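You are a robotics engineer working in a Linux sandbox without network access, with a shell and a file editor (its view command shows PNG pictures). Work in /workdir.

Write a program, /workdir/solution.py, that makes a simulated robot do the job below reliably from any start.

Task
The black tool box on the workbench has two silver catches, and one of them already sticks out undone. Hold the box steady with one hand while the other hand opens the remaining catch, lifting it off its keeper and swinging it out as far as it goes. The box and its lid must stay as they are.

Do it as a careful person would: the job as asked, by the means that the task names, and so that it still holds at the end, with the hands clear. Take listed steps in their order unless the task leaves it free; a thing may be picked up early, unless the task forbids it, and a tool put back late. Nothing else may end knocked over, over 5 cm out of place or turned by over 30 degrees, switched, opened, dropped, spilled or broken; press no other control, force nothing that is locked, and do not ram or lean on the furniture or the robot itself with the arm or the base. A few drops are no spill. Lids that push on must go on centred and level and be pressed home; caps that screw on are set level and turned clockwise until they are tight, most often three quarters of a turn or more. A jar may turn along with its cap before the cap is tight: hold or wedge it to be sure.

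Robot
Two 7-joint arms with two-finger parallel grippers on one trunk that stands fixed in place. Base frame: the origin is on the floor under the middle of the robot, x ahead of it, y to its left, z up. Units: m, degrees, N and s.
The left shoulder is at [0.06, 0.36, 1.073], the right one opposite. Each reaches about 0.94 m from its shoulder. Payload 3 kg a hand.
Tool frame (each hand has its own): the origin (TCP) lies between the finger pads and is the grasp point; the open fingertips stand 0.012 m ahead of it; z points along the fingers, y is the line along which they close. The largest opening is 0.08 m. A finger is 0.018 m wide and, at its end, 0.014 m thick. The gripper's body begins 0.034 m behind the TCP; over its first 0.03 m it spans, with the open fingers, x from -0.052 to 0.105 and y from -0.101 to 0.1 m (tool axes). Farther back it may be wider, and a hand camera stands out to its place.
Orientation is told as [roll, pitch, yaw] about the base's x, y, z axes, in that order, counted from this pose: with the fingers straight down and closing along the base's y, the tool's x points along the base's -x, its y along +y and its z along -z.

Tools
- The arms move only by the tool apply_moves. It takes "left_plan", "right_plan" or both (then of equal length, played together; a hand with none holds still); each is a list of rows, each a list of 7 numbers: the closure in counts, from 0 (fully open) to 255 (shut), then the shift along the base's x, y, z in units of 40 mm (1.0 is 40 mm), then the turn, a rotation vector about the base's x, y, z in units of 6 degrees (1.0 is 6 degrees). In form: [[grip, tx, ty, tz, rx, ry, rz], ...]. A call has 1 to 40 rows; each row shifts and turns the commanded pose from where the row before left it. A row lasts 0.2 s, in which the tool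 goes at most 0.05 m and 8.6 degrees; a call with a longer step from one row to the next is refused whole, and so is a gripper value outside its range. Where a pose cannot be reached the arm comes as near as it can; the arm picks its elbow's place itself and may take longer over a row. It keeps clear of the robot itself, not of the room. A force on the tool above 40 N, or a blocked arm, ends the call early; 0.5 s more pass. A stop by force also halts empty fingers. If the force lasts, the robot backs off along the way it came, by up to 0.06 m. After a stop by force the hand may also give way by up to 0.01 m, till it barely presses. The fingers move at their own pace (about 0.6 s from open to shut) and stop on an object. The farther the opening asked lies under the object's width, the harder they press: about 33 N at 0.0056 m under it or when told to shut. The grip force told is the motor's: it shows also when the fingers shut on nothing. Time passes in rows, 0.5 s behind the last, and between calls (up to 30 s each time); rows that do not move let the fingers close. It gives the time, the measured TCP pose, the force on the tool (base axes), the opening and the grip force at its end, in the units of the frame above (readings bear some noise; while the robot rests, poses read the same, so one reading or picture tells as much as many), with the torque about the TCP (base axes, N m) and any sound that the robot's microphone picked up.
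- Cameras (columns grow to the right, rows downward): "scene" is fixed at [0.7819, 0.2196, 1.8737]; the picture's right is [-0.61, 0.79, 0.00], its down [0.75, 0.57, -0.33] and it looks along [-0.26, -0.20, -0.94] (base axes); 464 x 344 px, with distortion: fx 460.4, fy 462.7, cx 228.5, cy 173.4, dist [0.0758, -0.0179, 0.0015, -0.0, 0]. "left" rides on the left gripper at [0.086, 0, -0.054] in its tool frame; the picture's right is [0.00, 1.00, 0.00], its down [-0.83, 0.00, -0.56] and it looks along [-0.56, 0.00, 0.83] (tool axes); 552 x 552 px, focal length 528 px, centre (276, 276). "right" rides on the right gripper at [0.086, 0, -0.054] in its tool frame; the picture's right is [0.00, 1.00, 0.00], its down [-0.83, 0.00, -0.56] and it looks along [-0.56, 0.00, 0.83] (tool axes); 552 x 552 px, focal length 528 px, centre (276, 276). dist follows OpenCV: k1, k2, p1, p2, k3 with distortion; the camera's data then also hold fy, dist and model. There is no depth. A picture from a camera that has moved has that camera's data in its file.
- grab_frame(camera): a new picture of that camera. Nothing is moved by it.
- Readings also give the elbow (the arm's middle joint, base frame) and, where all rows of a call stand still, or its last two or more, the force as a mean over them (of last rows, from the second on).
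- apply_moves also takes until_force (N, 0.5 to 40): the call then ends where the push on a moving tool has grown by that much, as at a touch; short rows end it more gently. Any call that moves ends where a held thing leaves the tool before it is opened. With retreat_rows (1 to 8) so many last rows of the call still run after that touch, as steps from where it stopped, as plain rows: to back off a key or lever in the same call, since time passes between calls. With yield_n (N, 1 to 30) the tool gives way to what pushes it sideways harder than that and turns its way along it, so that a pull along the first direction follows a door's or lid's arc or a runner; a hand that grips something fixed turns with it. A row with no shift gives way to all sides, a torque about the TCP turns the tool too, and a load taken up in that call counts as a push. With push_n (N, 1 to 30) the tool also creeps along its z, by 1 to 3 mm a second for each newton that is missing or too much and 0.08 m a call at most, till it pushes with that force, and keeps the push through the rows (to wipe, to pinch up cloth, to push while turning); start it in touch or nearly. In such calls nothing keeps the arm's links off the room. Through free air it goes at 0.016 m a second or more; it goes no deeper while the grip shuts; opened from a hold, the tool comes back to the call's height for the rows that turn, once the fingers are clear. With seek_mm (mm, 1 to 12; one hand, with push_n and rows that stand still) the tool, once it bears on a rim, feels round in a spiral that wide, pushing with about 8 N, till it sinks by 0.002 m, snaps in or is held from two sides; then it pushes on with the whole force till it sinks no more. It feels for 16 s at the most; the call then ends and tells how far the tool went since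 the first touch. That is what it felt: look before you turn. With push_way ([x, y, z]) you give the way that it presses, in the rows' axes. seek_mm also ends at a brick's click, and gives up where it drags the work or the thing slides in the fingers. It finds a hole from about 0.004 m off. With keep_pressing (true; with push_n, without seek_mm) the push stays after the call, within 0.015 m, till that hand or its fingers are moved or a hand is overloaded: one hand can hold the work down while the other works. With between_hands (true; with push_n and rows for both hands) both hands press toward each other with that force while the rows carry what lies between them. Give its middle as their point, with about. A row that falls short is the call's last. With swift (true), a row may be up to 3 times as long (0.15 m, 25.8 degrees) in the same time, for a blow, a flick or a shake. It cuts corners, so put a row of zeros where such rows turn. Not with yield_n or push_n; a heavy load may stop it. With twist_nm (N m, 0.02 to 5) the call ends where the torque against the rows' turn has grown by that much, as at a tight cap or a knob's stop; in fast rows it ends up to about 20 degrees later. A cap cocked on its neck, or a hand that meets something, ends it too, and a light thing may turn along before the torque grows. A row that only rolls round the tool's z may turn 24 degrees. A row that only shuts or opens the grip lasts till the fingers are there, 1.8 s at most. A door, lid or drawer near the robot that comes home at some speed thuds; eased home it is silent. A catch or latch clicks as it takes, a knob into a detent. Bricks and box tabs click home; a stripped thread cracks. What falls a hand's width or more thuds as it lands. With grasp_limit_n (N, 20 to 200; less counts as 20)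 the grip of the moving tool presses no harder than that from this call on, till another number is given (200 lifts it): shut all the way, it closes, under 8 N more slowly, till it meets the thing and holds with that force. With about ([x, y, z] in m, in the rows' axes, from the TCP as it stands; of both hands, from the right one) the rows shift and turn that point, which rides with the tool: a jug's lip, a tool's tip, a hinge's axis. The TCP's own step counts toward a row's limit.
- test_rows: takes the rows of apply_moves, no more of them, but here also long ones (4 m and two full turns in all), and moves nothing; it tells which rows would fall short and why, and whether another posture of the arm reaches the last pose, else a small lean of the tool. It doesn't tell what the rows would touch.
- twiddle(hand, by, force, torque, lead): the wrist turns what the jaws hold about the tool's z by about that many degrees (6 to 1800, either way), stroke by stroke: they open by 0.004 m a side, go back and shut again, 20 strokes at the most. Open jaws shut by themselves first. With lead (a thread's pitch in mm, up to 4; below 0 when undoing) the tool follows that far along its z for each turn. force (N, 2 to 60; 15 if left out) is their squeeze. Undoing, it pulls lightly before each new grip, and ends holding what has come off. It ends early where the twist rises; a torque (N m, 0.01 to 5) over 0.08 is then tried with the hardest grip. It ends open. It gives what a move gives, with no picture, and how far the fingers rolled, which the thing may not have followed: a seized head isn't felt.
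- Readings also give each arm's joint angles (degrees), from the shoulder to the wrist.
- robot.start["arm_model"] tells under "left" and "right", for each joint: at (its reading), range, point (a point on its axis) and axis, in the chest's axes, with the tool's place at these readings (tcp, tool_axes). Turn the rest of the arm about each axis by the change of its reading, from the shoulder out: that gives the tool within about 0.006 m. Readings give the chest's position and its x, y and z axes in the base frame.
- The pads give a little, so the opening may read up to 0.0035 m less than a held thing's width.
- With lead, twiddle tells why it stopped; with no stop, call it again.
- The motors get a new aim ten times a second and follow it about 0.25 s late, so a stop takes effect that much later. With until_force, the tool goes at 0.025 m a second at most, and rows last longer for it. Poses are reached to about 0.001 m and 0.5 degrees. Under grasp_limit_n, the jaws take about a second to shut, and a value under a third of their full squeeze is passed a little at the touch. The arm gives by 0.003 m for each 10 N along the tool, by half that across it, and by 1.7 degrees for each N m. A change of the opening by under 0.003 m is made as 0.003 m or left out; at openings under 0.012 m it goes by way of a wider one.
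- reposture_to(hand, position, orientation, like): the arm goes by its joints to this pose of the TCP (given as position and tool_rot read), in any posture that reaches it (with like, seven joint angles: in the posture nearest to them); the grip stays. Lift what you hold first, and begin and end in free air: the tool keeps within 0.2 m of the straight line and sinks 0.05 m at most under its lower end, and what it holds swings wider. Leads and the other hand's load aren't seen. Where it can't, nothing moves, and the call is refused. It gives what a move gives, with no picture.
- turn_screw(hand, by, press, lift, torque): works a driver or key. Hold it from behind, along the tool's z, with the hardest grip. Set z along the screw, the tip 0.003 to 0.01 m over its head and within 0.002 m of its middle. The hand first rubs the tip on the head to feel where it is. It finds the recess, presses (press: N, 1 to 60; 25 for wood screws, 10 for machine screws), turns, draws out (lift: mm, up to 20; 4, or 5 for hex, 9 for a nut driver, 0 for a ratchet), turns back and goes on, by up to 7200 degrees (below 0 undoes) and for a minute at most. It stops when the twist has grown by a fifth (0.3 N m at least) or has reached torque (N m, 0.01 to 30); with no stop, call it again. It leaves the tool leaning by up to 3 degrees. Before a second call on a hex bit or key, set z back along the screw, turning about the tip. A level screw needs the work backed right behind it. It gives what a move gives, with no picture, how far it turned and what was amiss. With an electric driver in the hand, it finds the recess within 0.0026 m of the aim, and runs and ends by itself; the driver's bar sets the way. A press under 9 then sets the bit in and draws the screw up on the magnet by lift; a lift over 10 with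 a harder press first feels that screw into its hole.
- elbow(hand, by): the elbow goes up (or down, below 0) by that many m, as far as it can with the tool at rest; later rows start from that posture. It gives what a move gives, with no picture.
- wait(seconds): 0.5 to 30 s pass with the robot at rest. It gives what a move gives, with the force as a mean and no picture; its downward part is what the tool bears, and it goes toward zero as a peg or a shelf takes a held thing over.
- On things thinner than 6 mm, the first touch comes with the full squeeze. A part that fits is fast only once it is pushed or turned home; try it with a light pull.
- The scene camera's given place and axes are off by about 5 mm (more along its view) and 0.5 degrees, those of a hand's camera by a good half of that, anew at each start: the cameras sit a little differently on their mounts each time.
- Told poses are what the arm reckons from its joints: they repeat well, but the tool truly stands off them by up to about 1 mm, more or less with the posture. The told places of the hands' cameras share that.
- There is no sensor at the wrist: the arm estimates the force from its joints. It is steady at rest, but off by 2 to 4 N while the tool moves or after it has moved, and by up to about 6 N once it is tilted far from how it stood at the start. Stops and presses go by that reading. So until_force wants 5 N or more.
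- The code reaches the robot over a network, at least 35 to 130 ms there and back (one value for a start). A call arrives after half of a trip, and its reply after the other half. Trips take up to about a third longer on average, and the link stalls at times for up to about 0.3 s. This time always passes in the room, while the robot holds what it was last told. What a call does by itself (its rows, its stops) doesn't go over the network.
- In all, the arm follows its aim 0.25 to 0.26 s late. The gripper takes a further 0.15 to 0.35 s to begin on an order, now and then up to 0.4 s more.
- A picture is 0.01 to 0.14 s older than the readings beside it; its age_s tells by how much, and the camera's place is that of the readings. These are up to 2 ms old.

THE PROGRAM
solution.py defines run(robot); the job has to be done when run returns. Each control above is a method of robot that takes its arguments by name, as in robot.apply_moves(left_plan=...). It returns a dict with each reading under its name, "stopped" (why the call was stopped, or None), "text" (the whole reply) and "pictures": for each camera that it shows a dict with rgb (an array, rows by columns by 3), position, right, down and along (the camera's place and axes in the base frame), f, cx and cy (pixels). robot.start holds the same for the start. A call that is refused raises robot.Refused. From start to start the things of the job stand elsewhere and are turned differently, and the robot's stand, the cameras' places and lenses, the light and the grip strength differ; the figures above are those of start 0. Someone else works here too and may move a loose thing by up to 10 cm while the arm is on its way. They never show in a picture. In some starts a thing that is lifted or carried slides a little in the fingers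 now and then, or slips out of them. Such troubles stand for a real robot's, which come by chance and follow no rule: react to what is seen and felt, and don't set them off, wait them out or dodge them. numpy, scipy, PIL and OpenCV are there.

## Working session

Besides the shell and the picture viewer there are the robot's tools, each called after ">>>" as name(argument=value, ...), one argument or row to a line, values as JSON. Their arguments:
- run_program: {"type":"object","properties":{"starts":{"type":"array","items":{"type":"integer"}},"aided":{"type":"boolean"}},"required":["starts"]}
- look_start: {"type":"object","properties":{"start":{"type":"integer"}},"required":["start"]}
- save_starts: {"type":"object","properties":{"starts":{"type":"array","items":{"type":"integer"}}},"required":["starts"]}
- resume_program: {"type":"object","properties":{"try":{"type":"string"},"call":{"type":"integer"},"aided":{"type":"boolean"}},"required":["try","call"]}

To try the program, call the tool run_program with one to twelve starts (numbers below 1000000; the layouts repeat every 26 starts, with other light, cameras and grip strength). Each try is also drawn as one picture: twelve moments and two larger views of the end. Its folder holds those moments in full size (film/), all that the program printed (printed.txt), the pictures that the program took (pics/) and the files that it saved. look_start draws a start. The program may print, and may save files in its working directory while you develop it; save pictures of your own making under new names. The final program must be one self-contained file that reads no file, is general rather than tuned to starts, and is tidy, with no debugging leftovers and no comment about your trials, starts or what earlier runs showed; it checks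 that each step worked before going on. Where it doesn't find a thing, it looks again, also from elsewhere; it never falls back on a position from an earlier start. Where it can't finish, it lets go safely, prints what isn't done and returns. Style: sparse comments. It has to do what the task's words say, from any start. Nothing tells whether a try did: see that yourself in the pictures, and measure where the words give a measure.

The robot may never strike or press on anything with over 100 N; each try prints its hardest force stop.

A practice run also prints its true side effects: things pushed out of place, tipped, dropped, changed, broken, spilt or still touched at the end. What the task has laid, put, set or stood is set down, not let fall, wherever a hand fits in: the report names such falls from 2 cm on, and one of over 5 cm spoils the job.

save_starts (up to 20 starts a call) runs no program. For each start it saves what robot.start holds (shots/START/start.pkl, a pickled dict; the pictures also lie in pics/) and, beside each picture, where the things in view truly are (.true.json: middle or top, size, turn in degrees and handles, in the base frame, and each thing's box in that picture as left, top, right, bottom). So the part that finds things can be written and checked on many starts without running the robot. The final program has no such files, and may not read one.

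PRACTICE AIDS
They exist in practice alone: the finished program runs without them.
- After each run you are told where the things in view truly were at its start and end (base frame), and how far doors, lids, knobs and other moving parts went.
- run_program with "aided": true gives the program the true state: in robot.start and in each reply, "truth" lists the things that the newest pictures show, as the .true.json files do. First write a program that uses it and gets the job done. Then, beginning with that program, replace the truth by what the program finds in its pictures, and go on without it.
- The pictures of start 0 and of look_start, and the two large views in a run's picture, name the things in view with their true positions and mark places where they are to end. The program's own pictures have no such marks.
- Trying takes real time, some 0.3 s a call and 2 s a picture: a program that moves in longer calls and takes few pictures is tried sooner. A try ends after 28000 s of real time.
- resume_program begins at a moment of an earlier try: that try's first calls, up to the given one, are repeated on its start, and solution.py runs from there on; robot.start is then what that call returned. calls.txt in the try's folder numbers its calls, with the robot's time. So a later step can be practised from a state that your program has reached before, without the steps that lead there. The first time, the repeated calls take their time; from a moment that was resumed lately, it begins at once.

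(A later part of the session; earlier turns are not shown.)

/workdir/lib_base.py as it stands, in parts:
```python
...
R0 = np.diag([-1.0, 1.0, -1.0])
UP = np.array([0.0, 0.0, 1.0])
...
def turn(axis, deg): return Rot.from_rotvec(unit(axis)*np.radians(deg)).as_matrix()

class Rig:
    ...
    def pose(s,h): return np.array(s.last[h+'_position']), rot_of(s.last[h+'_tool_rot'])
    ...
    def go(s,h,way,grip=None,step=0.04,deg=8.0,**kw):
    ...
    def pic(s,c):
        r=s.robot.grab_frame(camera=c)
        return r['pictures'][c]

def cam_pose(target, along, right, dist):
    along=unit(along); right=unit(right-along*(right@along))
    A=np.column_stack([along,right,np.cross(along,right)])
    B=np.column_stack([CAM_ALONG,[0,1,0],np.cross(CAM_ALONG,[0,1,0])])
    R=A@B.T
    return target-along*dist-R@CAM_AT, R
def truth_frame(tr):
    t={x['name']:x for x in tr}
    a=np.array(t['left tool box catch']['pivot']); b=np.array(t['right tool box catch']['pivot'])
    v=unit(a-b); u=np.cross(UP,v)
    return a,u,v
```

View /workdir/m.png

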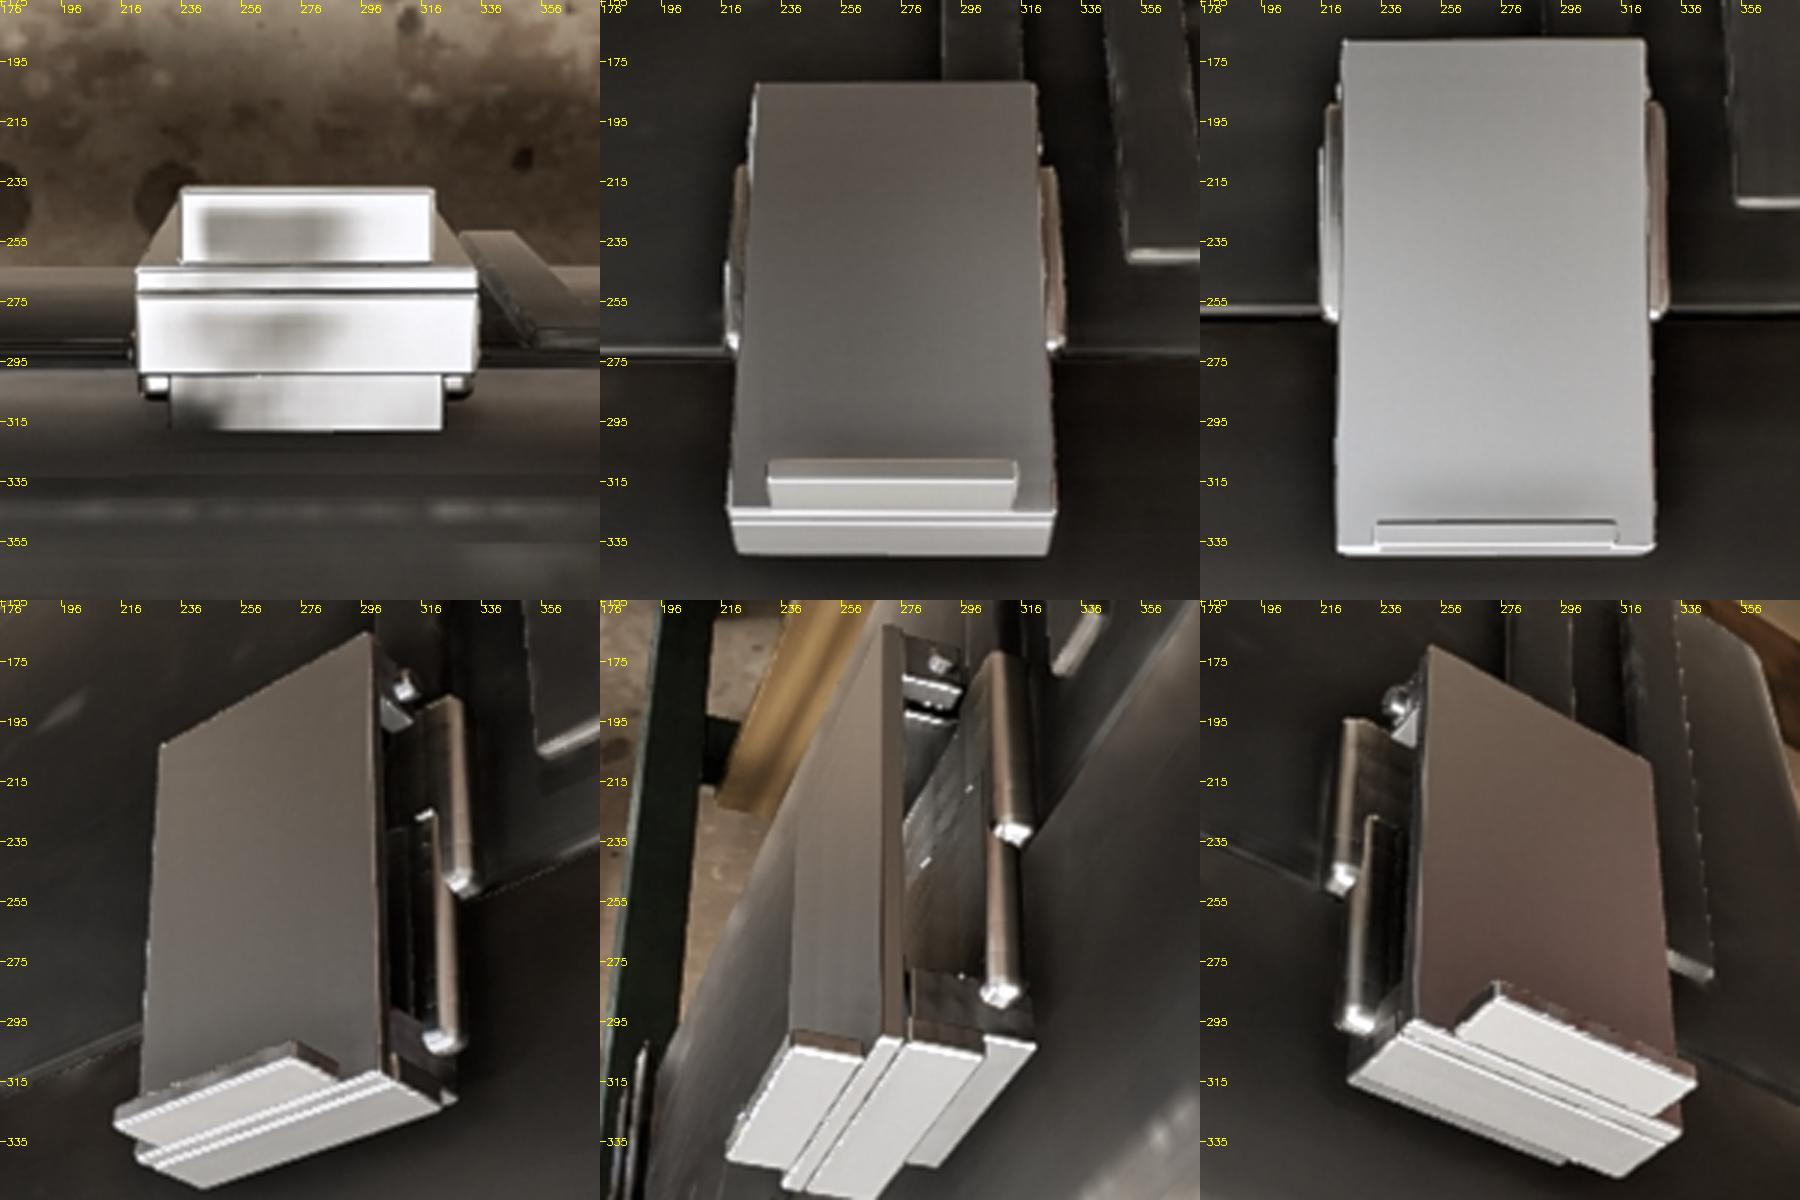

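```bash
cd /workdir; cat > tri.py <<'E'
import pickle,cv2,numpy as np
o=dict(pickle.load(open('runs/003_start0/shots.pkl','rb')))
off={'top':(0,0,175),'a30':(600,0,155),'a10':(1200,0,155),'s30':(0,600,155),'s30b':(600,600,155),'m30':(1200,600,155)}
def ray(p,x,y):
    d=p['along']+p['right']*(x-p['cx'])/p['f']+p['down']*(y-p['cy'])/p['f']; return p['position'],d/np.linalg.norm(d)
def tri(obs,crop=True):
    A=np.zeros((3,3));b=np.zeros(3);rs=[]
    for n,(X,Y) in obs.items():
        if crop:
            c,r,y0=off[n]; x=176+(X-c-1)/3; y=y0+(Y-r-1)/3
        else: x,y=X,Y
        P,d=ray(o[n],x,y); M=np.eye(3)-np.outer(d,d); A+=M;b+=M@P; rs.append((P,M))
    q=np.linalg.solve(A,b)
    rel=q-np.array([0.566,0.209,0.956]); rel[0]*=-1
    return np.round(rel*1000,1), [round(np.linalg.norm(M@(q-P))*1000,2) for P,M in rs]
pts={'tabL':{'top':(182,188),'a30':(768,480),'s30':(114,1125),'s30b':(727,1157),'m30':(1497,997)},
'tabR':{'top':(434,188),'a30':(1017,480),'s30':(295,1056),'s30b':(793,1048),'m30':(1697,1084)},
'topL':{'top':(136,267),'a30':(728,510),'a10':(1337,547),'s30':(137,1155),'m30':(1412,1020)},
'topR':{'top':(476,267),'a30':(1056,510),'a10':(1655,547),'s30':(380,1072),'s30b':(882,1038),'m30':(1681,1130)},
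'hookL':{'top':(138,374),'a30':(736,554),'m30':(1349,1081)},
'hookR':{'top':(474,374),'a30':(1048,554),'s30b':(982,1056),'s30':(442,1107)},
'keepR':{'top':(442,430),'s30b':(1036,1046)},
'botL':{'a30':(756,84),'a10':(1343,40),'s30':(161,745),'m30':(1431,647)},
'botR':{'a30':(1035,84),'a10':(1645,40),'s30':(370,633),'s30b':(886,627),'m30':(1651,764)},
'baseR_top':{'a30':(1057,345),'a10':(1660,315),'s30':(462,885),'s30b':(1013,833)},
'keepbaseR_top':{'top':(457,385),'s30':(440,1042),'s30b':(1000,993)},
}
for k,v in pts.items(): print(k,*tri(v))
print('panel',tri({'top':(241,480),'a56':(793-552,490),'a30':(1352-1104,439)},False))
print('rib top R',tri({'a56':(932-552,263),'a30':(1482-1104,240),'a10':(2037-1656,222),'s30':(382,752-552)},False))
print('lip R',tri({'top':(77,295),'a56':(619-552,293),'a30':(1185-1104,286),'a10':(1736-1656,277),'s30':(164,888-552)},False))
E
python3 tri.py
```

```text
tabL [ 17.2 -13.6  59.6] [np.float64(0.45), np.float64(0.18), np.float64(0.36), np.float64(0.34), np.float64(0.23)]
tabR [17.2 13.9 59.6] [np.float64(0.41), np.float64(0.12), np.float64(0.38), np.float64(0.53), np.float64(0.13)]
topL [  8.7 -18.8  59.3] [np.float64(0.35), np.float64(0.26), np.float64(0.05), np.float64(0.39), np.float64(0.34)]
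topR [ 8.6 18.9 59.4] [np.float64(0.21), np.float64(0.14), np.float64(0.22), np.float64(0.08), np.float64(0.42), np.float64(0.24)]
hookL [ -3.5 -18.9  60.1] [np.float64(0.7), np.float64(0.33), np.float64(0.74)]
hookR [-3.1 18.9 59.6] [np.float64(0.12), np.float64(0.14), np.float64(0.07), np.float64(0.28)]
keepR [-11.   16.   55.1] [np.float64(0.14), np.float64(0.14)]
botL [  8.5 -18.8  -4. ] [np.float64(0.26), np.float64(0.16), np.float64(0.52), np.float64(0.46)]
botR [ 8.4 18.8 -3.8] [np.float64(0.1), np.float64(0.4), np.float64(0.19), np.float64(0.73), np.float64(0.11)]
baseR_top [-6.6 21.4 28.5] [np.float64(0.35), np.float64(0.52), np.float64(0.56), np.float64(0.83)]
keepbaseR_top [-6.2 17.5 49.7] [np.float64(0.8), np.float64(0.81), np.float64(0.17)]
panel (array([-54.2, -11. ,  84.5]), [np.float64(0.33), np.float64(0.66), np.float64(0.4)])
rib top R (array([-9.1, 43.4, 12.9]), [np.float64(0.27), np.float64(0.57), np.float64(0.65), np.float64(1.42)])
lip R (array([ -7.4, -76.1,  35.3]), [np.float64(0.43), np.float64(0.33), np.float64(0.35), np.float64(0.61), np.float64(0.81)])
```

```bash
cd /workdir; cat > ex2.py <<'E'
def run(robot):
    g=Rig(robot)
    P,u,v=truth_frame(robot.start['truth'])
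    C=P-u*0.114-v*0.112
    F=np.column_stack([-u,v,UP])
    Rb=F@R0
    out=[]
    def ang():
        r=robot.grab_frame(camera='scene')
        t={x['name']:x for x in r['truth']}
        return t.get('left tool box catch',{}).get('now'), t.get('tool box',{}).get('centre')
    g.go('left',[(g.pose('left')[0]+np.array([0,0.1,0.05]),R0)])
    for name,el,az,d in (('h80',80,0,0.33),('h56',56,0,0.36),('h45',45,-50,0.36),('h40',40,30,0.36)):
        hv=-(u*np.cos(np.radians(az))+v*np.sin(np.radians(az)))
        al=hv*np.cos(np.radians(el))-UP*np.sin(np.radians(el))
        q,Q=cam_pose(C+UP*0.06-v*0.06+u*0.04,al,np.cross(UP,hv),d)
        g.go('right',[(q,Q)])
        out.append((name,g.pic('right')))
    pickle.dump(out,open('shots.pkl','wb'))
    H=C-v*0.11+UP*0.0845
    g.go('right',[(H+UP*0.08,Rb),(H+UP*0.025,Rb)],grip=255)
    r=g.go('right',[(H+UP*0.005,Rb)],until_force=6); print(r['text'])
    r=g.last=robot.apply_moves(right_plan=[[255,0,0,0,0,0,0]]*8,push_n=15,keep_pressing=True); print(r['text'])
    ax=np.cross(UP,u)
    def at(a,uu,zz): return P+turn(ax,a)@(u*uu+UP*zz)
    Rt=turn(ax,15)@Rb
    G=at(0,0.007,0.054)
    g.go('left',[(G+UP*0.1+u*0.02,Rt)],grip=60)
    g.go('left',[(G+Rt@np.array([0,0,-0.04]),Rt)])
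    g.go('left',[(G,Rt)],until_force=6)
    g.pic('left')
    r=g.last=robot.apply_moves(left_plan=[[255,0,0,0,0,0,0]]); g.grip['left']=255; print(r['text'])
    g.pic('left')
    for a in (3,6,9,12,16,20,30,40,50,60,70,80,90,95,100,103):
        r=g.go('left',[(at(a,0.007,0.054),turn(ax,15+a*0.15)@Rb)],step=0.004)
        print(a,ang(),r['left_finger_gap'],r['left_torque'],'R',r['right_force'],r['right_position'],r.get('sound'))
        if a in (20,50,100): g.pic('left')
    r=g.last=robot.apply_moves(left_plan=[[60,0,0,0,0,0,0]]); g.grip['left']=60
    print(ang())
    p,R=g.pose('left'); g.go('left',[(p+R@np.array([0,0,-0.12]),R)])
    g.pic('left')
    p,R=g.pose('right'); g.go('right',[(p+UP*0.1,R)])
    print(ang())
E
cat lib_base.py ex2.py > solution.py
```

```text
(no output)
```

>>> run_program(
  starts=[0],
  aided=true,
)

```text
start 0: the program ran to its end; ended at 54 s after 59 calls; force stops 1, the hardest at 43 N; side effects: none; picture: runs/004_start0/film.png
truly, at the start (base frame, m): tool box middle [0.68, 0.097, 0.921], turned -90.0 degrees; left tool box catch middle [0.56, 0.209, 0.987], turned to 0.0 degrees (shut 0.0, open 100.0); right tool box catch middle [0.536, -0.015, 0.945], turned to 100.0 degrees (shut 0.0, open 100.0); tool box lid middle [0.677, 0.097, 1.027], turned to -0.0 degrees (shut 0.0, open 105.0)
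truly, at the end (base frame, m): tool box middle [0.681, 0.097, 0.922], turned -90.0 degrees; left tool box catch middle [0.537, 0.209, 0.945], turned to 98.7 degrees (shut 0.0, open 100.0); tool box lid middle [0.679, 0.097, 1.027], turned to -0.0 degrees (shut 0.0, open 105.0); right tool box catch middle [0.537, -0.015, 0.945], turned to 100.0 degrees (shut 0.0, open 100.0); bench hammer middle [0.904, 0.02, 0.873], turned 88.0 degrees; steel plate middle [0.99, 0.05, 0.866], turned -90.0 degrees
truly, parts that move: left tool box catch turns from 0 (shut) to 100 (open) degrees: 0 at the start, 0 to 98.7 on the way, 98.7 at the end; right tool box catch turns from 0 (shut) to 100 (open) degrees: 100 at the start, 100 to 100 on the way, 100 at the end; tool box lid turns from 0 (shut) to 105 (open) degrees: -0 at the start, -0 to -0 on the way, -0 at the end; right started nail slides from 0 (shut) to 18 (open) mm: 0 at the start, 0 to 0 on the way, 0 at the end; left started nail slides from 0 (shut) to 18 (open) mm: 0 at the start, 0 to 0 on the way, 0 at the end
2.2, -10.5, 20.9, 147.6, -5.3, 23.5, 22.7]
30 (22.3, [0.676, 0.099, 0.922]) 0.038 [0.11, -0.11, -0.18] R [-1.6, 1.9, 15.3] [0.6784, -0.0118, 1.0523] None
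stopped stopped in row 3 (left hand): the force on the tool passed its limit at 43 N (the readings are from after the stop); the commanded pose is now the measured one
left err mm [3.4 0.7 2.9] deg 1.3 F [1.9, 1.8, -7.9] q [-2.6, -10.3, 21.2, 148.4, -6.4, 22.7, 24.3]
40 (31.6, [0.679, 0.099, 0.922]) 0.038 [0.29, 0.12, 0.49] R [-3.1, -2.9, 4.6] [0.6794, -0.0114, 1.0522] None
left err mm [ 2.9 -1.4  7.6] deg 1.4 F [6.5, -0.5, 0.0] q [-4.7, -11.6, 23.6, 151.8, -11.2, 16.6, 29.5]
50 (36.4, [0.677, 0.098, 0.922]) 0.038 [0.23, 0.08, 0.05] R [-3.1, -1.7, 3.7] [0.6789, -0.011, 1.0522] None
left err mm [-2.  -1.5  3.3] deg 0.8 F [-2.7, -0.5, 7.8] q [-6.3, -11.3, 25.2, 153.9, -14.4, 13.8, 32.2]
60 (52.8, [0.677, 0.098, 0.922]) 0.038 [0.54, -0.23, 0.18] R [-2.2, -0.5, 3.2] [0.679, -0.011, 1.0522] None
left err mm [-0.5  0.9 -1.5] deg 0.4 F [-6.1, 1.2, 5.0] q [-9.4, -9.5, 27.1, 154.8, -19.1, 10.4, 36.3]
70 (67.8, [0.679, 0.099, 0.922]) 0.038 [0.28, -0.39, -0.13] R [-1.7, -0.7, 3.7] [0.6792, -0.0111, 1.0522] None
left err mm [-0.2  0.8 -0.6] deg 0.2 F [-3.4, 0.0, 2.1] q [-15.3, -8.5, 31.4, 155.6, -28.1, 6.4, 44.2]
80 (76.9, [0.679, 0.099, 0.922]) 0.038 [0.74, -0.31, 0.31] R [-1.0, -0.9, 3.2] [0.6792, -0.0111, 1.0522] None
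left err mm [-0.6  0.1 -0.7] deg 0.5 F [-2.4, 3.4, 1.4] q [-23.6, -6.6, 37.4, 154.9, -41.2, 3.6, 55.1]
90 (87.1, [0.68, 0.098, 0.922]) 0.038 [0.33, -0.22, 0.18] R [-0.9, -1.1, 3.1] [0.6793, -0.0111, 1.0522] None
left err mm [ 0.1  0.  -0.7] deg 0.4 F [-8.0, 4.2, 1.4] q [-29.3, -5.3, 41.5, 153.4, -52.7, 3.2, 65.1]
95 (91.8, [0.68, 0.098, 0.922]) 0.038 [0.1, -0.51, -0.01] R [-0.6, -1.0, 3.4] [0.6793, -0.0111, 1.0522] None
left err mm [-0.  0. -0.] deg 0.3 F [-6.7, 1.9, 1.2] q [-31.6, -4.0, 43.2, 152.0, -60.1, 3.9, 71.5]
100 (95.8, [0.681, 0.098, 0.922]) 0.038 [0.25, -0.47, 0.11] R [-0.6, -1.0, 3.5] [0.6793, -0.0111, 1.0522] None
left err mm [ 0.3 -0.1  0.2] deg 0.2 F [-4.9, 3.4, 1.7] q [-33.3, -2.8, 44.2, 150.5, -69.2, 4.3, 79.4]
103 (98.7, [0.681, 0.097, 0.922]) 0.038 [0.21, -0.37, 0.37] R [-1.6, -1.4, 4.0] [0.6791, -0.011, 1.0522] None
(98.7, [0.681, 0.097, 0.922])
left err mm [ 0.4 -0.2 -2.8] deg 0.9 F [-0.4, -1.0, -2.0] q [10.5, -30.1, 12.0, 163.5, -14.9, 18.4, 35.0]
right err mm [ 0.8 -0.2 -1.4] deg 0.1 F [-0.9, 0.7, -0.8] q [21.2, 31.4, 12.4, 63.1, -6.2, 85.7, 31.9]
(98.7, [0.681, 0.097, 0.922])
```

```bash
cd /workdir; grep -v -E "elbow|chest|joint angles|tool_rot|gripper_force" runs/004_start0/printed.txt | sed 's/ q \[.*//' | head -75; ls runs/004_start0/pics/*left.png runs/004_start0/pics/*right.png
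```

```text
left err mm [ 0.2  0.2 -0.2] deg 0.1 F [1.1, -0.7, -2.1]
right err mm [-56.9 -19.2 -13.3] deg 9.0 F [0.2, -0.2, 0.5]
right err mm [ 0.7 -0.2  0.4] deg 0.1 F [-0.1, 0.9, -0.7]
right err mm [-0.3 -0.8 -0.3] deg 0.3 F [0.8, 0.2, -1.0]
right err mm [-0.4  1.   0.7] deg 0.3 F [0.1, -1.0, 0.1]
right err mm [-0.4  0.  -0.4] deg 0.2 F [-0.5, -0.1, -0.2]
stopped stopped in row 1 (right hand): the force on the tool changed by as much as was asked; the commanded pose now lies on the row's line, as far along as the tool got
right err mm [ 0.1 -0.6  6.5] deg 0.3 F [-0.3, -0.6, 1.4]
time_s: 15.5
left_position: [0.4901, 0.5591, 1.2511]
left_force: [-1.5, -0.6, -3.7]
left_torque: [0.05, -0.33, 0.0]
left_finger_gap: 0.0801
right_position: [0.6801, -0.0136, 1.052]
right_force: [-0.3, -0.6, 1.4]
right_torque: [0.18, -0.05, 0.19]
right_finger_gap: 0.0
right joints allow a turn about the tool's z of: [90.0, -260.0]
stopped in row 1 (right hand): the force on the tool changed by as much as was asked; the commanded pose now lies on the row's line, as far along as the tool got
time_s: 17.7
left_position: [0.4896, 0.5591, 1.2514]
left_force: [-1.6, -0.7, -3.6]
left_mean force: [-1.56, -0.67, -3.66]
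left_torque: [0.06, -0.34, 0.0]
left_finger_gap: 0.0801
right_position: [0.68, -0.0136, 1.052]
right_force: [-2.4, -2.0, 15.3]
right_mean force: [-2.09, -1.85, 13.51]
right_still pressing with: 15
right_torque: [0.13, 0.07, 0.19]
right_finger_gap: 0.0
right joints allow a turn about the tool's z of: [90.0, -260.0]
left err mm [-0.5  0.8  0.9] deg 0.1 F [0.5, -0.5, -1.3]
left err mm [ 0.4 -1.1 -0.8] deg 0.1 F [-0.5, 0.8, -1.0]
left err mm [-0.5  0.2  0.3] deg 0.3 F [0.3, -1.4, -0.6]
time_s: 27.1
left_position: [0.559, 0.2092, 1.0107]
left_force: [2.7, -0.2, -0.8]
left_mean force: [1.18, -0.44, -0.77]
left_torque: [0.35, -0.1, 0.35]
left_finger_gap: 0.038
right_position: [0.6799, -0.0132, 1.052]
right_force: [-2.4, -1.1, 15.3]
right_mean force: [-2.33, -1.33, 15.11]
right_still pressing with: 15
right_torque: [0.11, 0.09, 0.18]
right_finger_gap: 0.0
left joints allow a turn about the tool's z of: [230.0, -100.0]
left err mm [1.9 0.  1. ] deg 0.1 F [7.3, 0.9, 1.3]
3 (0.1, [0.68, 0.098, 0.922]) 0.038 [0.29, -0.02, 0.2] R [-3.1, -1.2, 15.5] [0.6797, -0.0132, 1.052] None
left err mm [ 1.4 -0.5  1.5] deg 0.5 F [11.9, -3.8, 1.8]
6 (0.2, [0.677, 0.098, 0.922]) 0.038 [0.43, -0.11, 0.34] R [-5.6, -0.8, 15.8] [0.6791, -0.0126, 1.0521] None
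left err mm [ 0.3 -1.   2.4] deg 0.5 F [13.3, -9.1, 4.2]
9 (1.4, [0.676, 0.099, 0.922]) 0.038 [0.58, -0.13, 0.49] R [-6.4, 0.1, 15.6] [0.6784, -0.0118, 1.0523] None
left err mm [-1.6 -1.1  2. ] deg 0.3 F [4.5, -8.8, 11.8]
12 (6.1, [0.676, 0.099, 0.922]) 0.038 [0.28, -0.31, 0.39] R [-4.2, 0.8, 14.9] [0.6784, -0.0118, 1.0523] None
left err mm [-1.1 -1.1  2.6] deg 0.3 F [1.9, -10.9, 16.0]
16 (9.5, [0.676, 0.099, 0.922]) 0.038 [0.22, -0.11, 0.34] R [-3.7, 1.0, 14.7] [0.6784, -0.0118, 1.0523] None
left err mm [-0.8 -1.1  2.9] deg 0.6 F [-4.7, -8.5, 21.0]
20 (12.6, [0.676, 0.099, 0.922]) 0.038 [0.06, -0.36, 0.11] R [-2.6, 1.4, 14.3] [0.6784, -0.0118, 1.0523] None
left err mm [-1.5 -1.   3.5] deg 0.9 F [-8.3, -11.5, 32.0]
30 (22.3, [0.676, 0.099, 0.922]) 0.038 [0.11, -0.11, -0.18] R [-1.6, 1.9, 15.3] [0.6784, -0.0118, 1.0523] None
stopped stopped in row 3 (left hand): the force on the tool passed its limit at 43 N (the readings are from after the stop); the commanded pose is now the measured one
left err mm [3.4 0.7 2.9] deg 1.3 F [1.9, 1.8, -7.9]
40 (31.6, [0.679, 0.099, 0.922]) 0.038 [0.29, 0.12, 0.49] R [-3.1, -2.9, 4.6] [0.6794, -0.0114, 1.0522] None
left err mm [ 2.9 -1.4  7.6] deg 1.4 F [6.5, -0.5, 0.0]
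50 (36.4, [0.677, 0.098, 0.922]) 0.038 [0.23, 0.08, 0.05] R [-3.1, -1.7, 3.7] [0.6789, -0.011, 1.0522] None
left err mm [-2.  -1.5  3.3] deg 0.8 F [-2.7, -0.5, 7.8]
60 (52.8, [0.677, 0.098, 0.922]) 0.038 [0.54, -0.23, 0.18] R [-2.2, -0.5, 3.2] [0.679, -0.011, 1.0522] None
left err mm [-0.5  0.9 -1.5] deg 0.4 F [-6.1, 1.2, 5.0]
70 (67.8, [0.679, 0.099, 0.922]) 0.038 [0.28, -0.39, -0.13] R [-1.7, -0.7, 3.7] [0.6792, -0.0111, 1.0522] None
left err mm [-0.2  0.8 -0.6] deg 0.2 F [-3.4, 0.0, 2.1]
80 (76.9, [0.679, 0.099, 0.922]) 0.038 [0.74, -0.31, 0.31] R [-1.0, -0.9, 3.2] [0.6792, -0.0111, 1.0522] None
left err mm [-0.6  0.1 -0.7] deg 0.5 F [-2.4, 3.4, 1.4]
90 (87.1, [0.68, 0.098, 0.922]) 0.038 [0.33, -0.22, 0.18] R [-0.9, -1.1, 3.1] [0.6793, -0.0111, 1.0522] None
runs/004_start0/pics/000_left.png
runs/004_start0/pics/000_right.png
runs/004_start0/pics/003_right.png
runs/004_start0/pics/006_right.png
runs/004_start0/pics/008_right.png
runs/004_start0/pics/011_right.png
runs/004_start0/pics/020_left.png
runs/004_start0/pics/022_left.png
runs/004_start0/pics/036_left.png
runs/004_start0/pics/043_left.png
runs/004_start0/pics/056_left.png
runs/004_start0/pics/062_left.png
```

View /workdir/runs/004_start0/film.png

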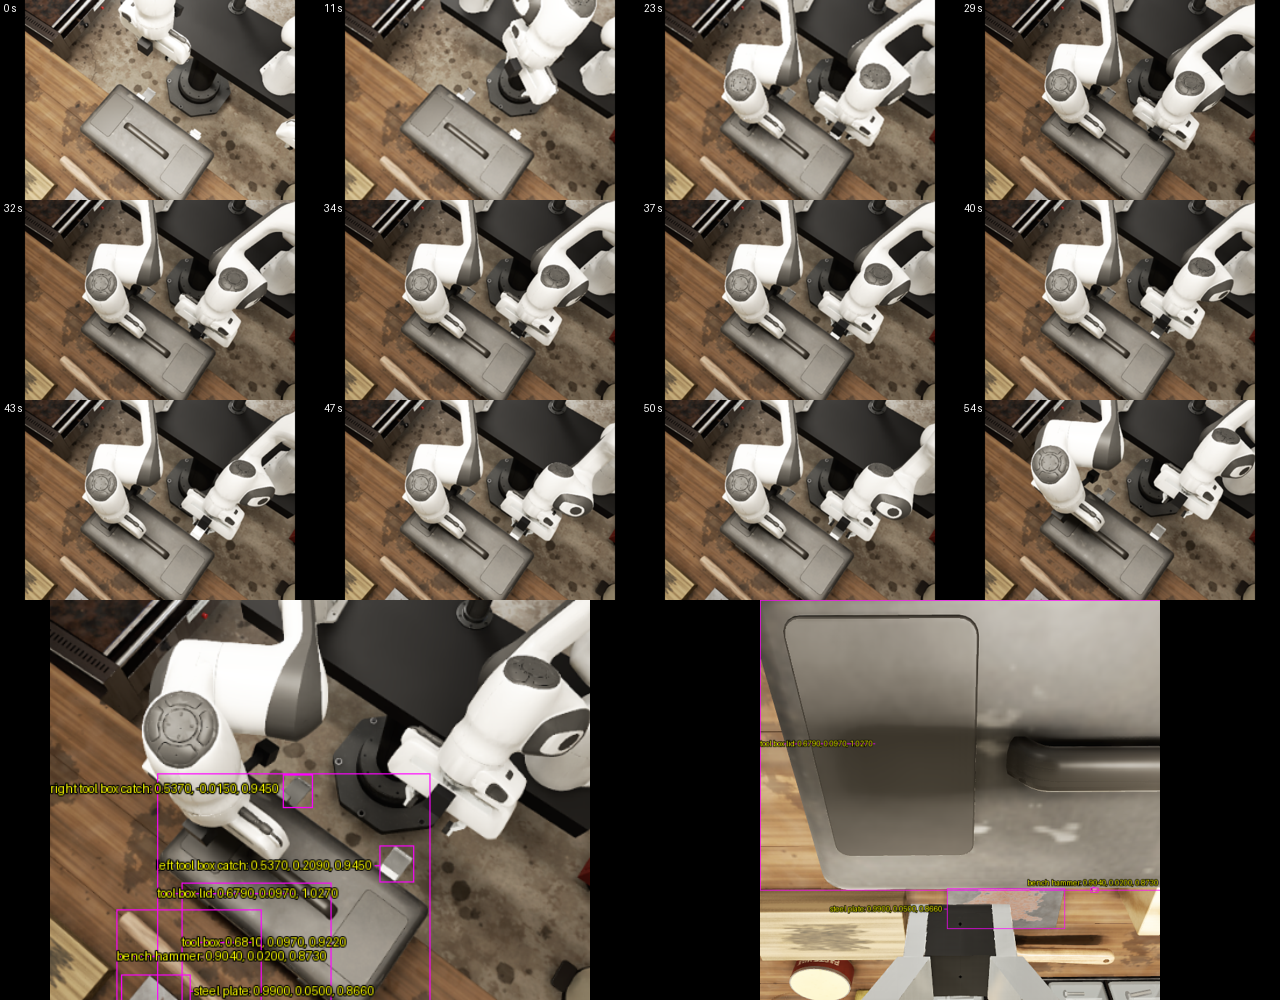

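```bash
cd /workdir; python3 -c "
import pickle,cv2,numpy as np
o=pickle.load(open('runs/004_start0/shots.pkl','rb'))
ims=[p['rgb'][:,:,::-1].copy() for n,p in o[1:]]
for n in ('022','056','062'): ims.append(cv2.imread(f'runs/004_start0/pics/{n}_left.png'))
cv2.imwrite('m.png',np.vstack([np.hstack(ims[:3]),np.hstack(ims[3:6])]))
"
```

```text
(no output)
```

View /workdir/m.png

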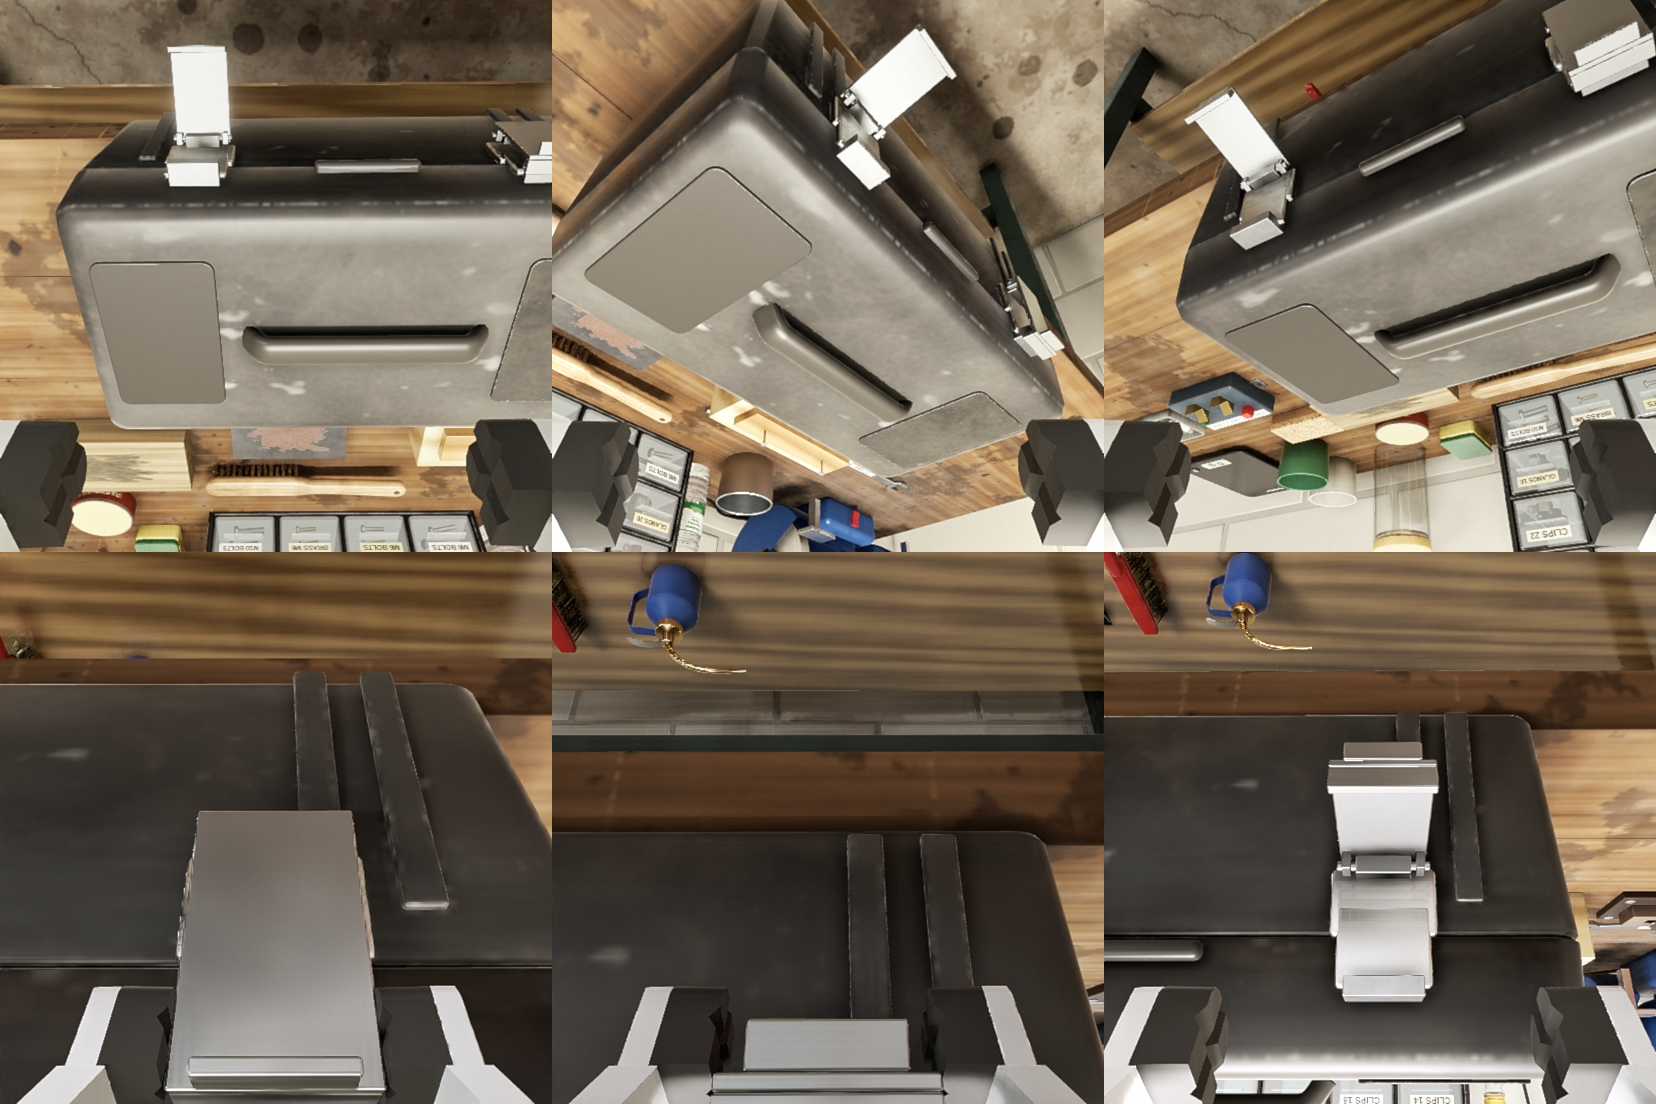

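```bash
cd /workdir; cat > rect.py <<'E'
import pickle,cv2,numpy as np
o=dict(pickle.load(open('runs/004_start0/shots.pkl','rb')))
s0=pickle.load(open('shots/0/start.pkl','rb'))['pictures']
def proj(p,X):
    d=X-p['position']; z=d@p['along']; x=d@p['right']/z; y=d@p['down']/z
    if 'dist' in p:
        k1,k2,p1,p2,k3=p['dist']; r=x*x+y*y; k=1+r*(k1+r*(k2+r*k3))
        x,y=x*k+2*p1*x*y+p2*(r+2*x*x),y*k+p1*(r+2*y*y)+2*p2*x*y
    return np.stack([p['cx']+p['f']*x,p['cy']+p.get('fy',p['f'])*y],-1)
ims=[]
for p in (o['h56'],o['h45'],o['h40'],s0['scene']):
    v,u=np.meshgrid(np.arange(-220,220,0.5),np.arange(140,-130,-0.5))
    X=np.stack([0.680-u/1000,0.097+v/1000,u*0+1.0405],-1)
    m=proj(p,X).astype(np.float32)
    im=cv2.remap(p['rgb'][:,:,::-1],m[...,0],m[...,1],cv2.INTER_CUBIC)
    for k in range(-200,201,20):
        x=(k+220)*2; cv2.line(im,(x,0),(x,8),(0,255,255)); cv2.putText(im,str(k),(x-12,20),0,0.35,(0,255,255),1)
    for k in range(-120,121,20):
        y=(140-k)*2; cv2.line(im,(0,y),(8,y),(0,255,255)); cv2.putText(im,str(k),(10,y+4),0,0.35,(0,255,255),1)
    for a in range(-200,201,20):
        for b in range(-120,121,20): im[(140-b)*2,(a+220)*2]=(0,0,255)
    ims.append(im)
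cv2.imwrite('m.png',np.vstack([np.hstack(ims[:2]),np.hstack(ims[2:])]))
for n in o: print(n,o[n]['position'])
print(s0['scene']['position'])
E
python3 rect.py
```

```text
h80 [0.5143 0.0165 1.3171]
h56 [0.4401 0.0364 1.3143]
h45 [ 0.4775 -0.1586  1.2704]
h40 [0.4014 0.1756 1.2476]
[0.7819 0.2196 1.8737]
```

View /workdir/m.png

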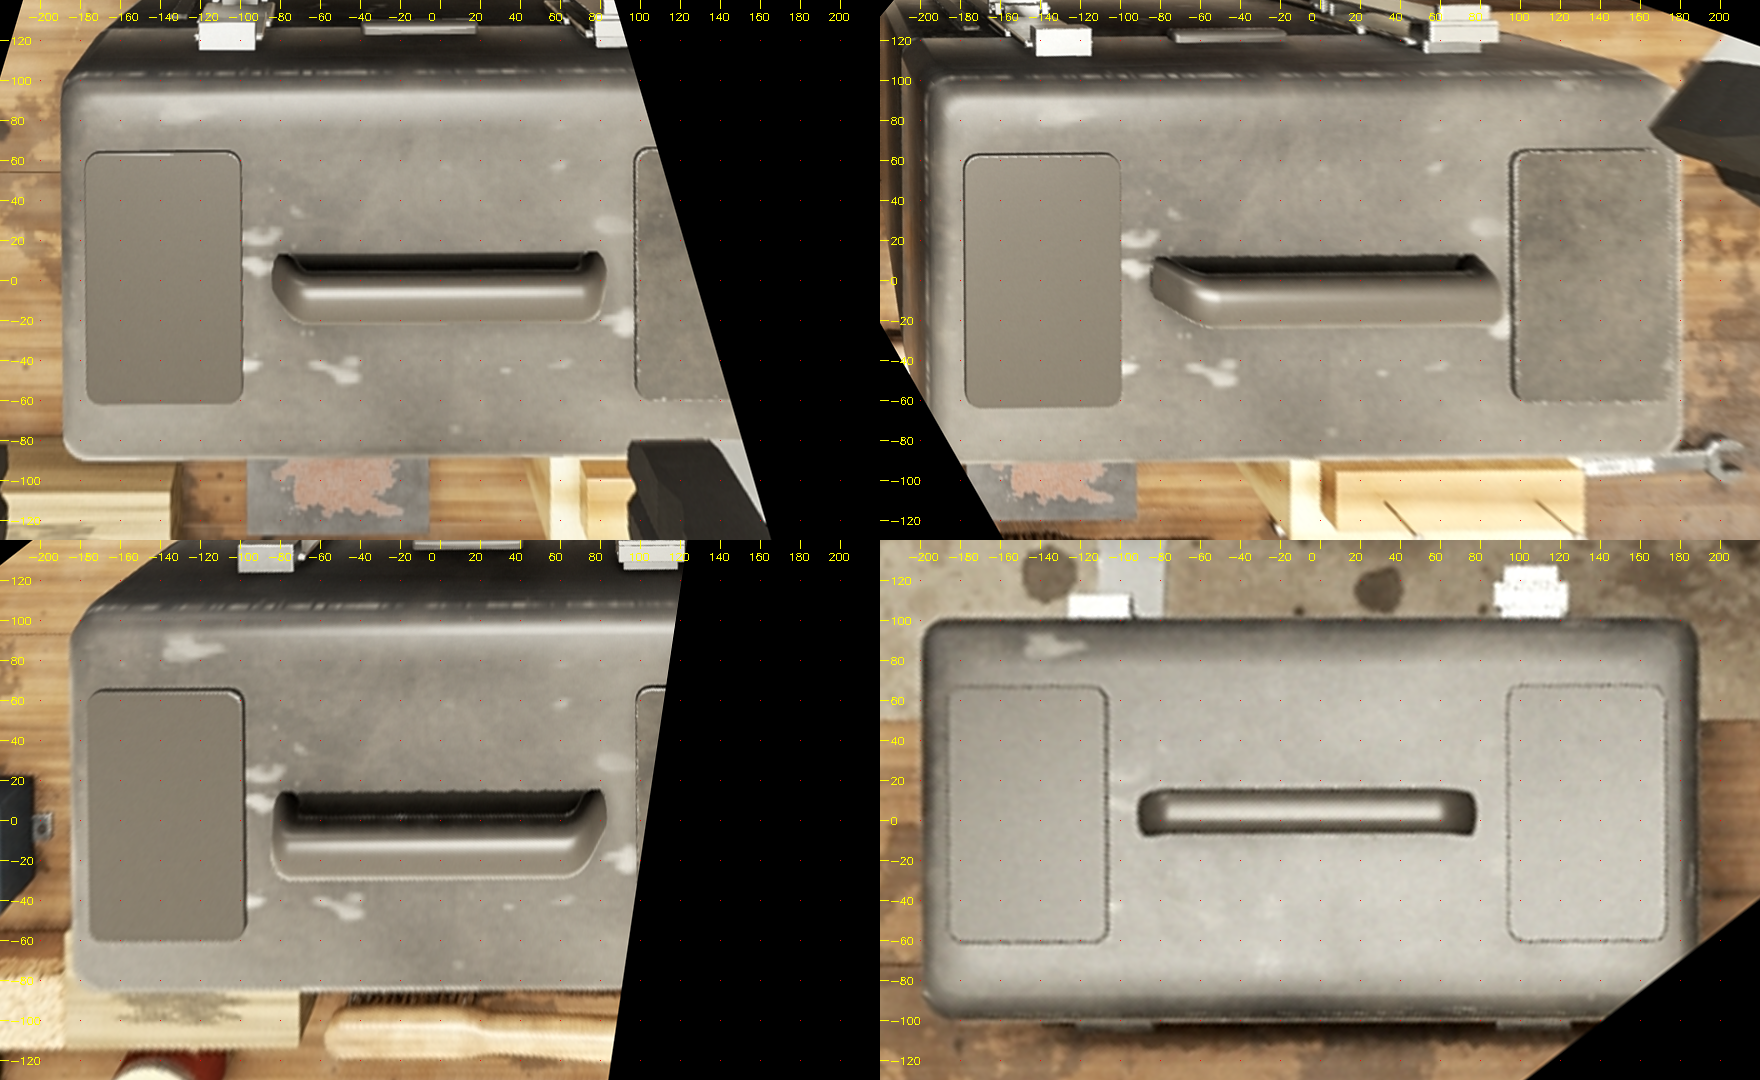

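>>> save_starts(
  starts=[29,55,81,107,38,39,40,35,37,51,48,30,31,28,46,64,65,66,92,91],
)

```text
shots/29: start.pkl, pics/000_scene.true.json, pics/000_right.true.json, pics/000_left.true.json
shots/55: start.pkl, pics/000_scene.true.json, pics/000_right.true.json, pics/000_left.true.json
shots/81: start.pkl, pics/000_scene.true.json, pics/000_right.true.json, pics/000_left.true.json
shots/107: start.pkl, pics/000_scene.true.json, pics/000_right.true.json, pics/000_left.true.json
shots/38: start.pkl, pics/000_scene.true.json, pics/000_right.true.json, pics/000_left.true.json
shots/39: start.pkl, pics/000_scene.true.json, pics/000_right.true.json, pics/000_left.true.json
shots/40: start.pkl, pics/000_scene.true.json, pics/000_right.true.json, pics/000_left.true.json
shots/35: start.pkl, pics/000_scene.true.json, pics/000_right.true.json, pics/000_left.true.json
shots/37: start.pkl, pics/000_scene.true.json, pics/000_right.true.json, pics/000_left.true.json
shots/51: start.pkl, pics/000_scene.true.json, pics/000_right.true.json, pics/000_left.true.json
shots/48: start.pkl, pics/000_scene.true.json, pics/000_right.true.json, pics/000_left.true.json
shots/30: start.pkl, pics/000_scene.true.json, pics/000_right.true.json, pics/000_left.true.json
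shots/31: start.pkl, pics/000_scene.true.json, pics/000_right.true.json, pics/000_left.true.json
shots/28: start.pkl, pics/000_scene.true.json, pics/000_right.true.json, pics/000_left.true.json
shots/46: start.pkl, pics/000_scene.true.json, pics/000_right.true.json, pics/000_left.true.json
shots/64: start.pkl, pics/000_scene.true.json, pics/000_right.true.json, pics/000_left.true.json
shots/65: start.pkl, pics/000_scene.true.json, pics/000_right.true.json, pics/000_left.true.json
shots/66: start.pkl, pics/000_scene.true.json, pics/000_right.true.json, pics/000_left.true.json
shots/92: start.pkl, pics/000_scene.true.json, pics/000_right.true.json, pics/000_left.true.json
shots/91: start.pkl, pics/000_scene.true.json, pics/000_right.true.json, pics/000_left.true.json
```

```bash
cd /workdir; cat > camstat.py <<'E'
import pickle,glob,numpy as np,os
from scipy.spatial.transform import Rotation as Rot
R0=np.diag([-1.,1,-1])
ids=sorted(int(os.path.basename(d)) for d in glob.glob('shots/*'))
rows=[]
for i in ids:
    s=pickle.load(open(f'shots/{i}/start.pkl','rb'))
    for h in ('left','right'):
        p=s['pictures'][h]; R=Rot.from_euler('xyz',s[h+'_tool_rot'],degrees=True).as_matrix()@R0
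        rows.append([*(R.T@(p['position']-s[h+'_position'])*1000),*(R.T@p['along']),p['f'],p['cx'],p['cy'],'dist' in p,p['rgb'].shape[0]])
    if i in(3,29,55,4,30): print(i,s['right_position'],s['pictures']['scene']['position'],s['pictures']['scene']['f'],s['pictures']['scene']['rgb'].shape)
rows=np.array(rows,float); np.set_printoptions(precision=3,suppress=True,linewidth=150)
print(rows.mean(0),rows.std(0),rows.min(0),rows.max(0),sep='\n')
E
python3 camstat.py
```

```text
3 [0.5228, -0.3269, 1.139] [ 0.6115 -0.0856  1.8188] 450.2 (344, 464, 3)
4 [0.4889, -0.2687, 1.1869] [ 0.6977 -0.221   2.2522] 460.4 (344, 464, 3)
29 [0.5549, -0.3264, 1.2053] [ 0.7009 -0.2473  1.787 ] 460.4 (344, 464, 3)
30 [0.4899, -0.2595, 1.2212] [ 0.4096 -0.0628  1.926 ] 376.3 (344, 464, 3)
55 [0.5572, -0.3963, 1.1276] [ 0.6954 -0.3543  1.7913] 460.4 (344, 464, 3)
[ 86.059  -0.009 -53.989  -0.562  -0.      0.827 527.5   276.    276.      0.    552.   ]
[0.869 0.714 0.459 0.001 0.001 0.001 0.    0.    0.    0.    0.   ]
[ 84.6    -1.    -54.748  -0.564  -0.003   0.826 527.5   276.    276.      0.    552.   ]
[ 87.4     1.095 -52.7    -0.561   0.002   0.828 527.5   276.    276.      0.    552.   ]
```

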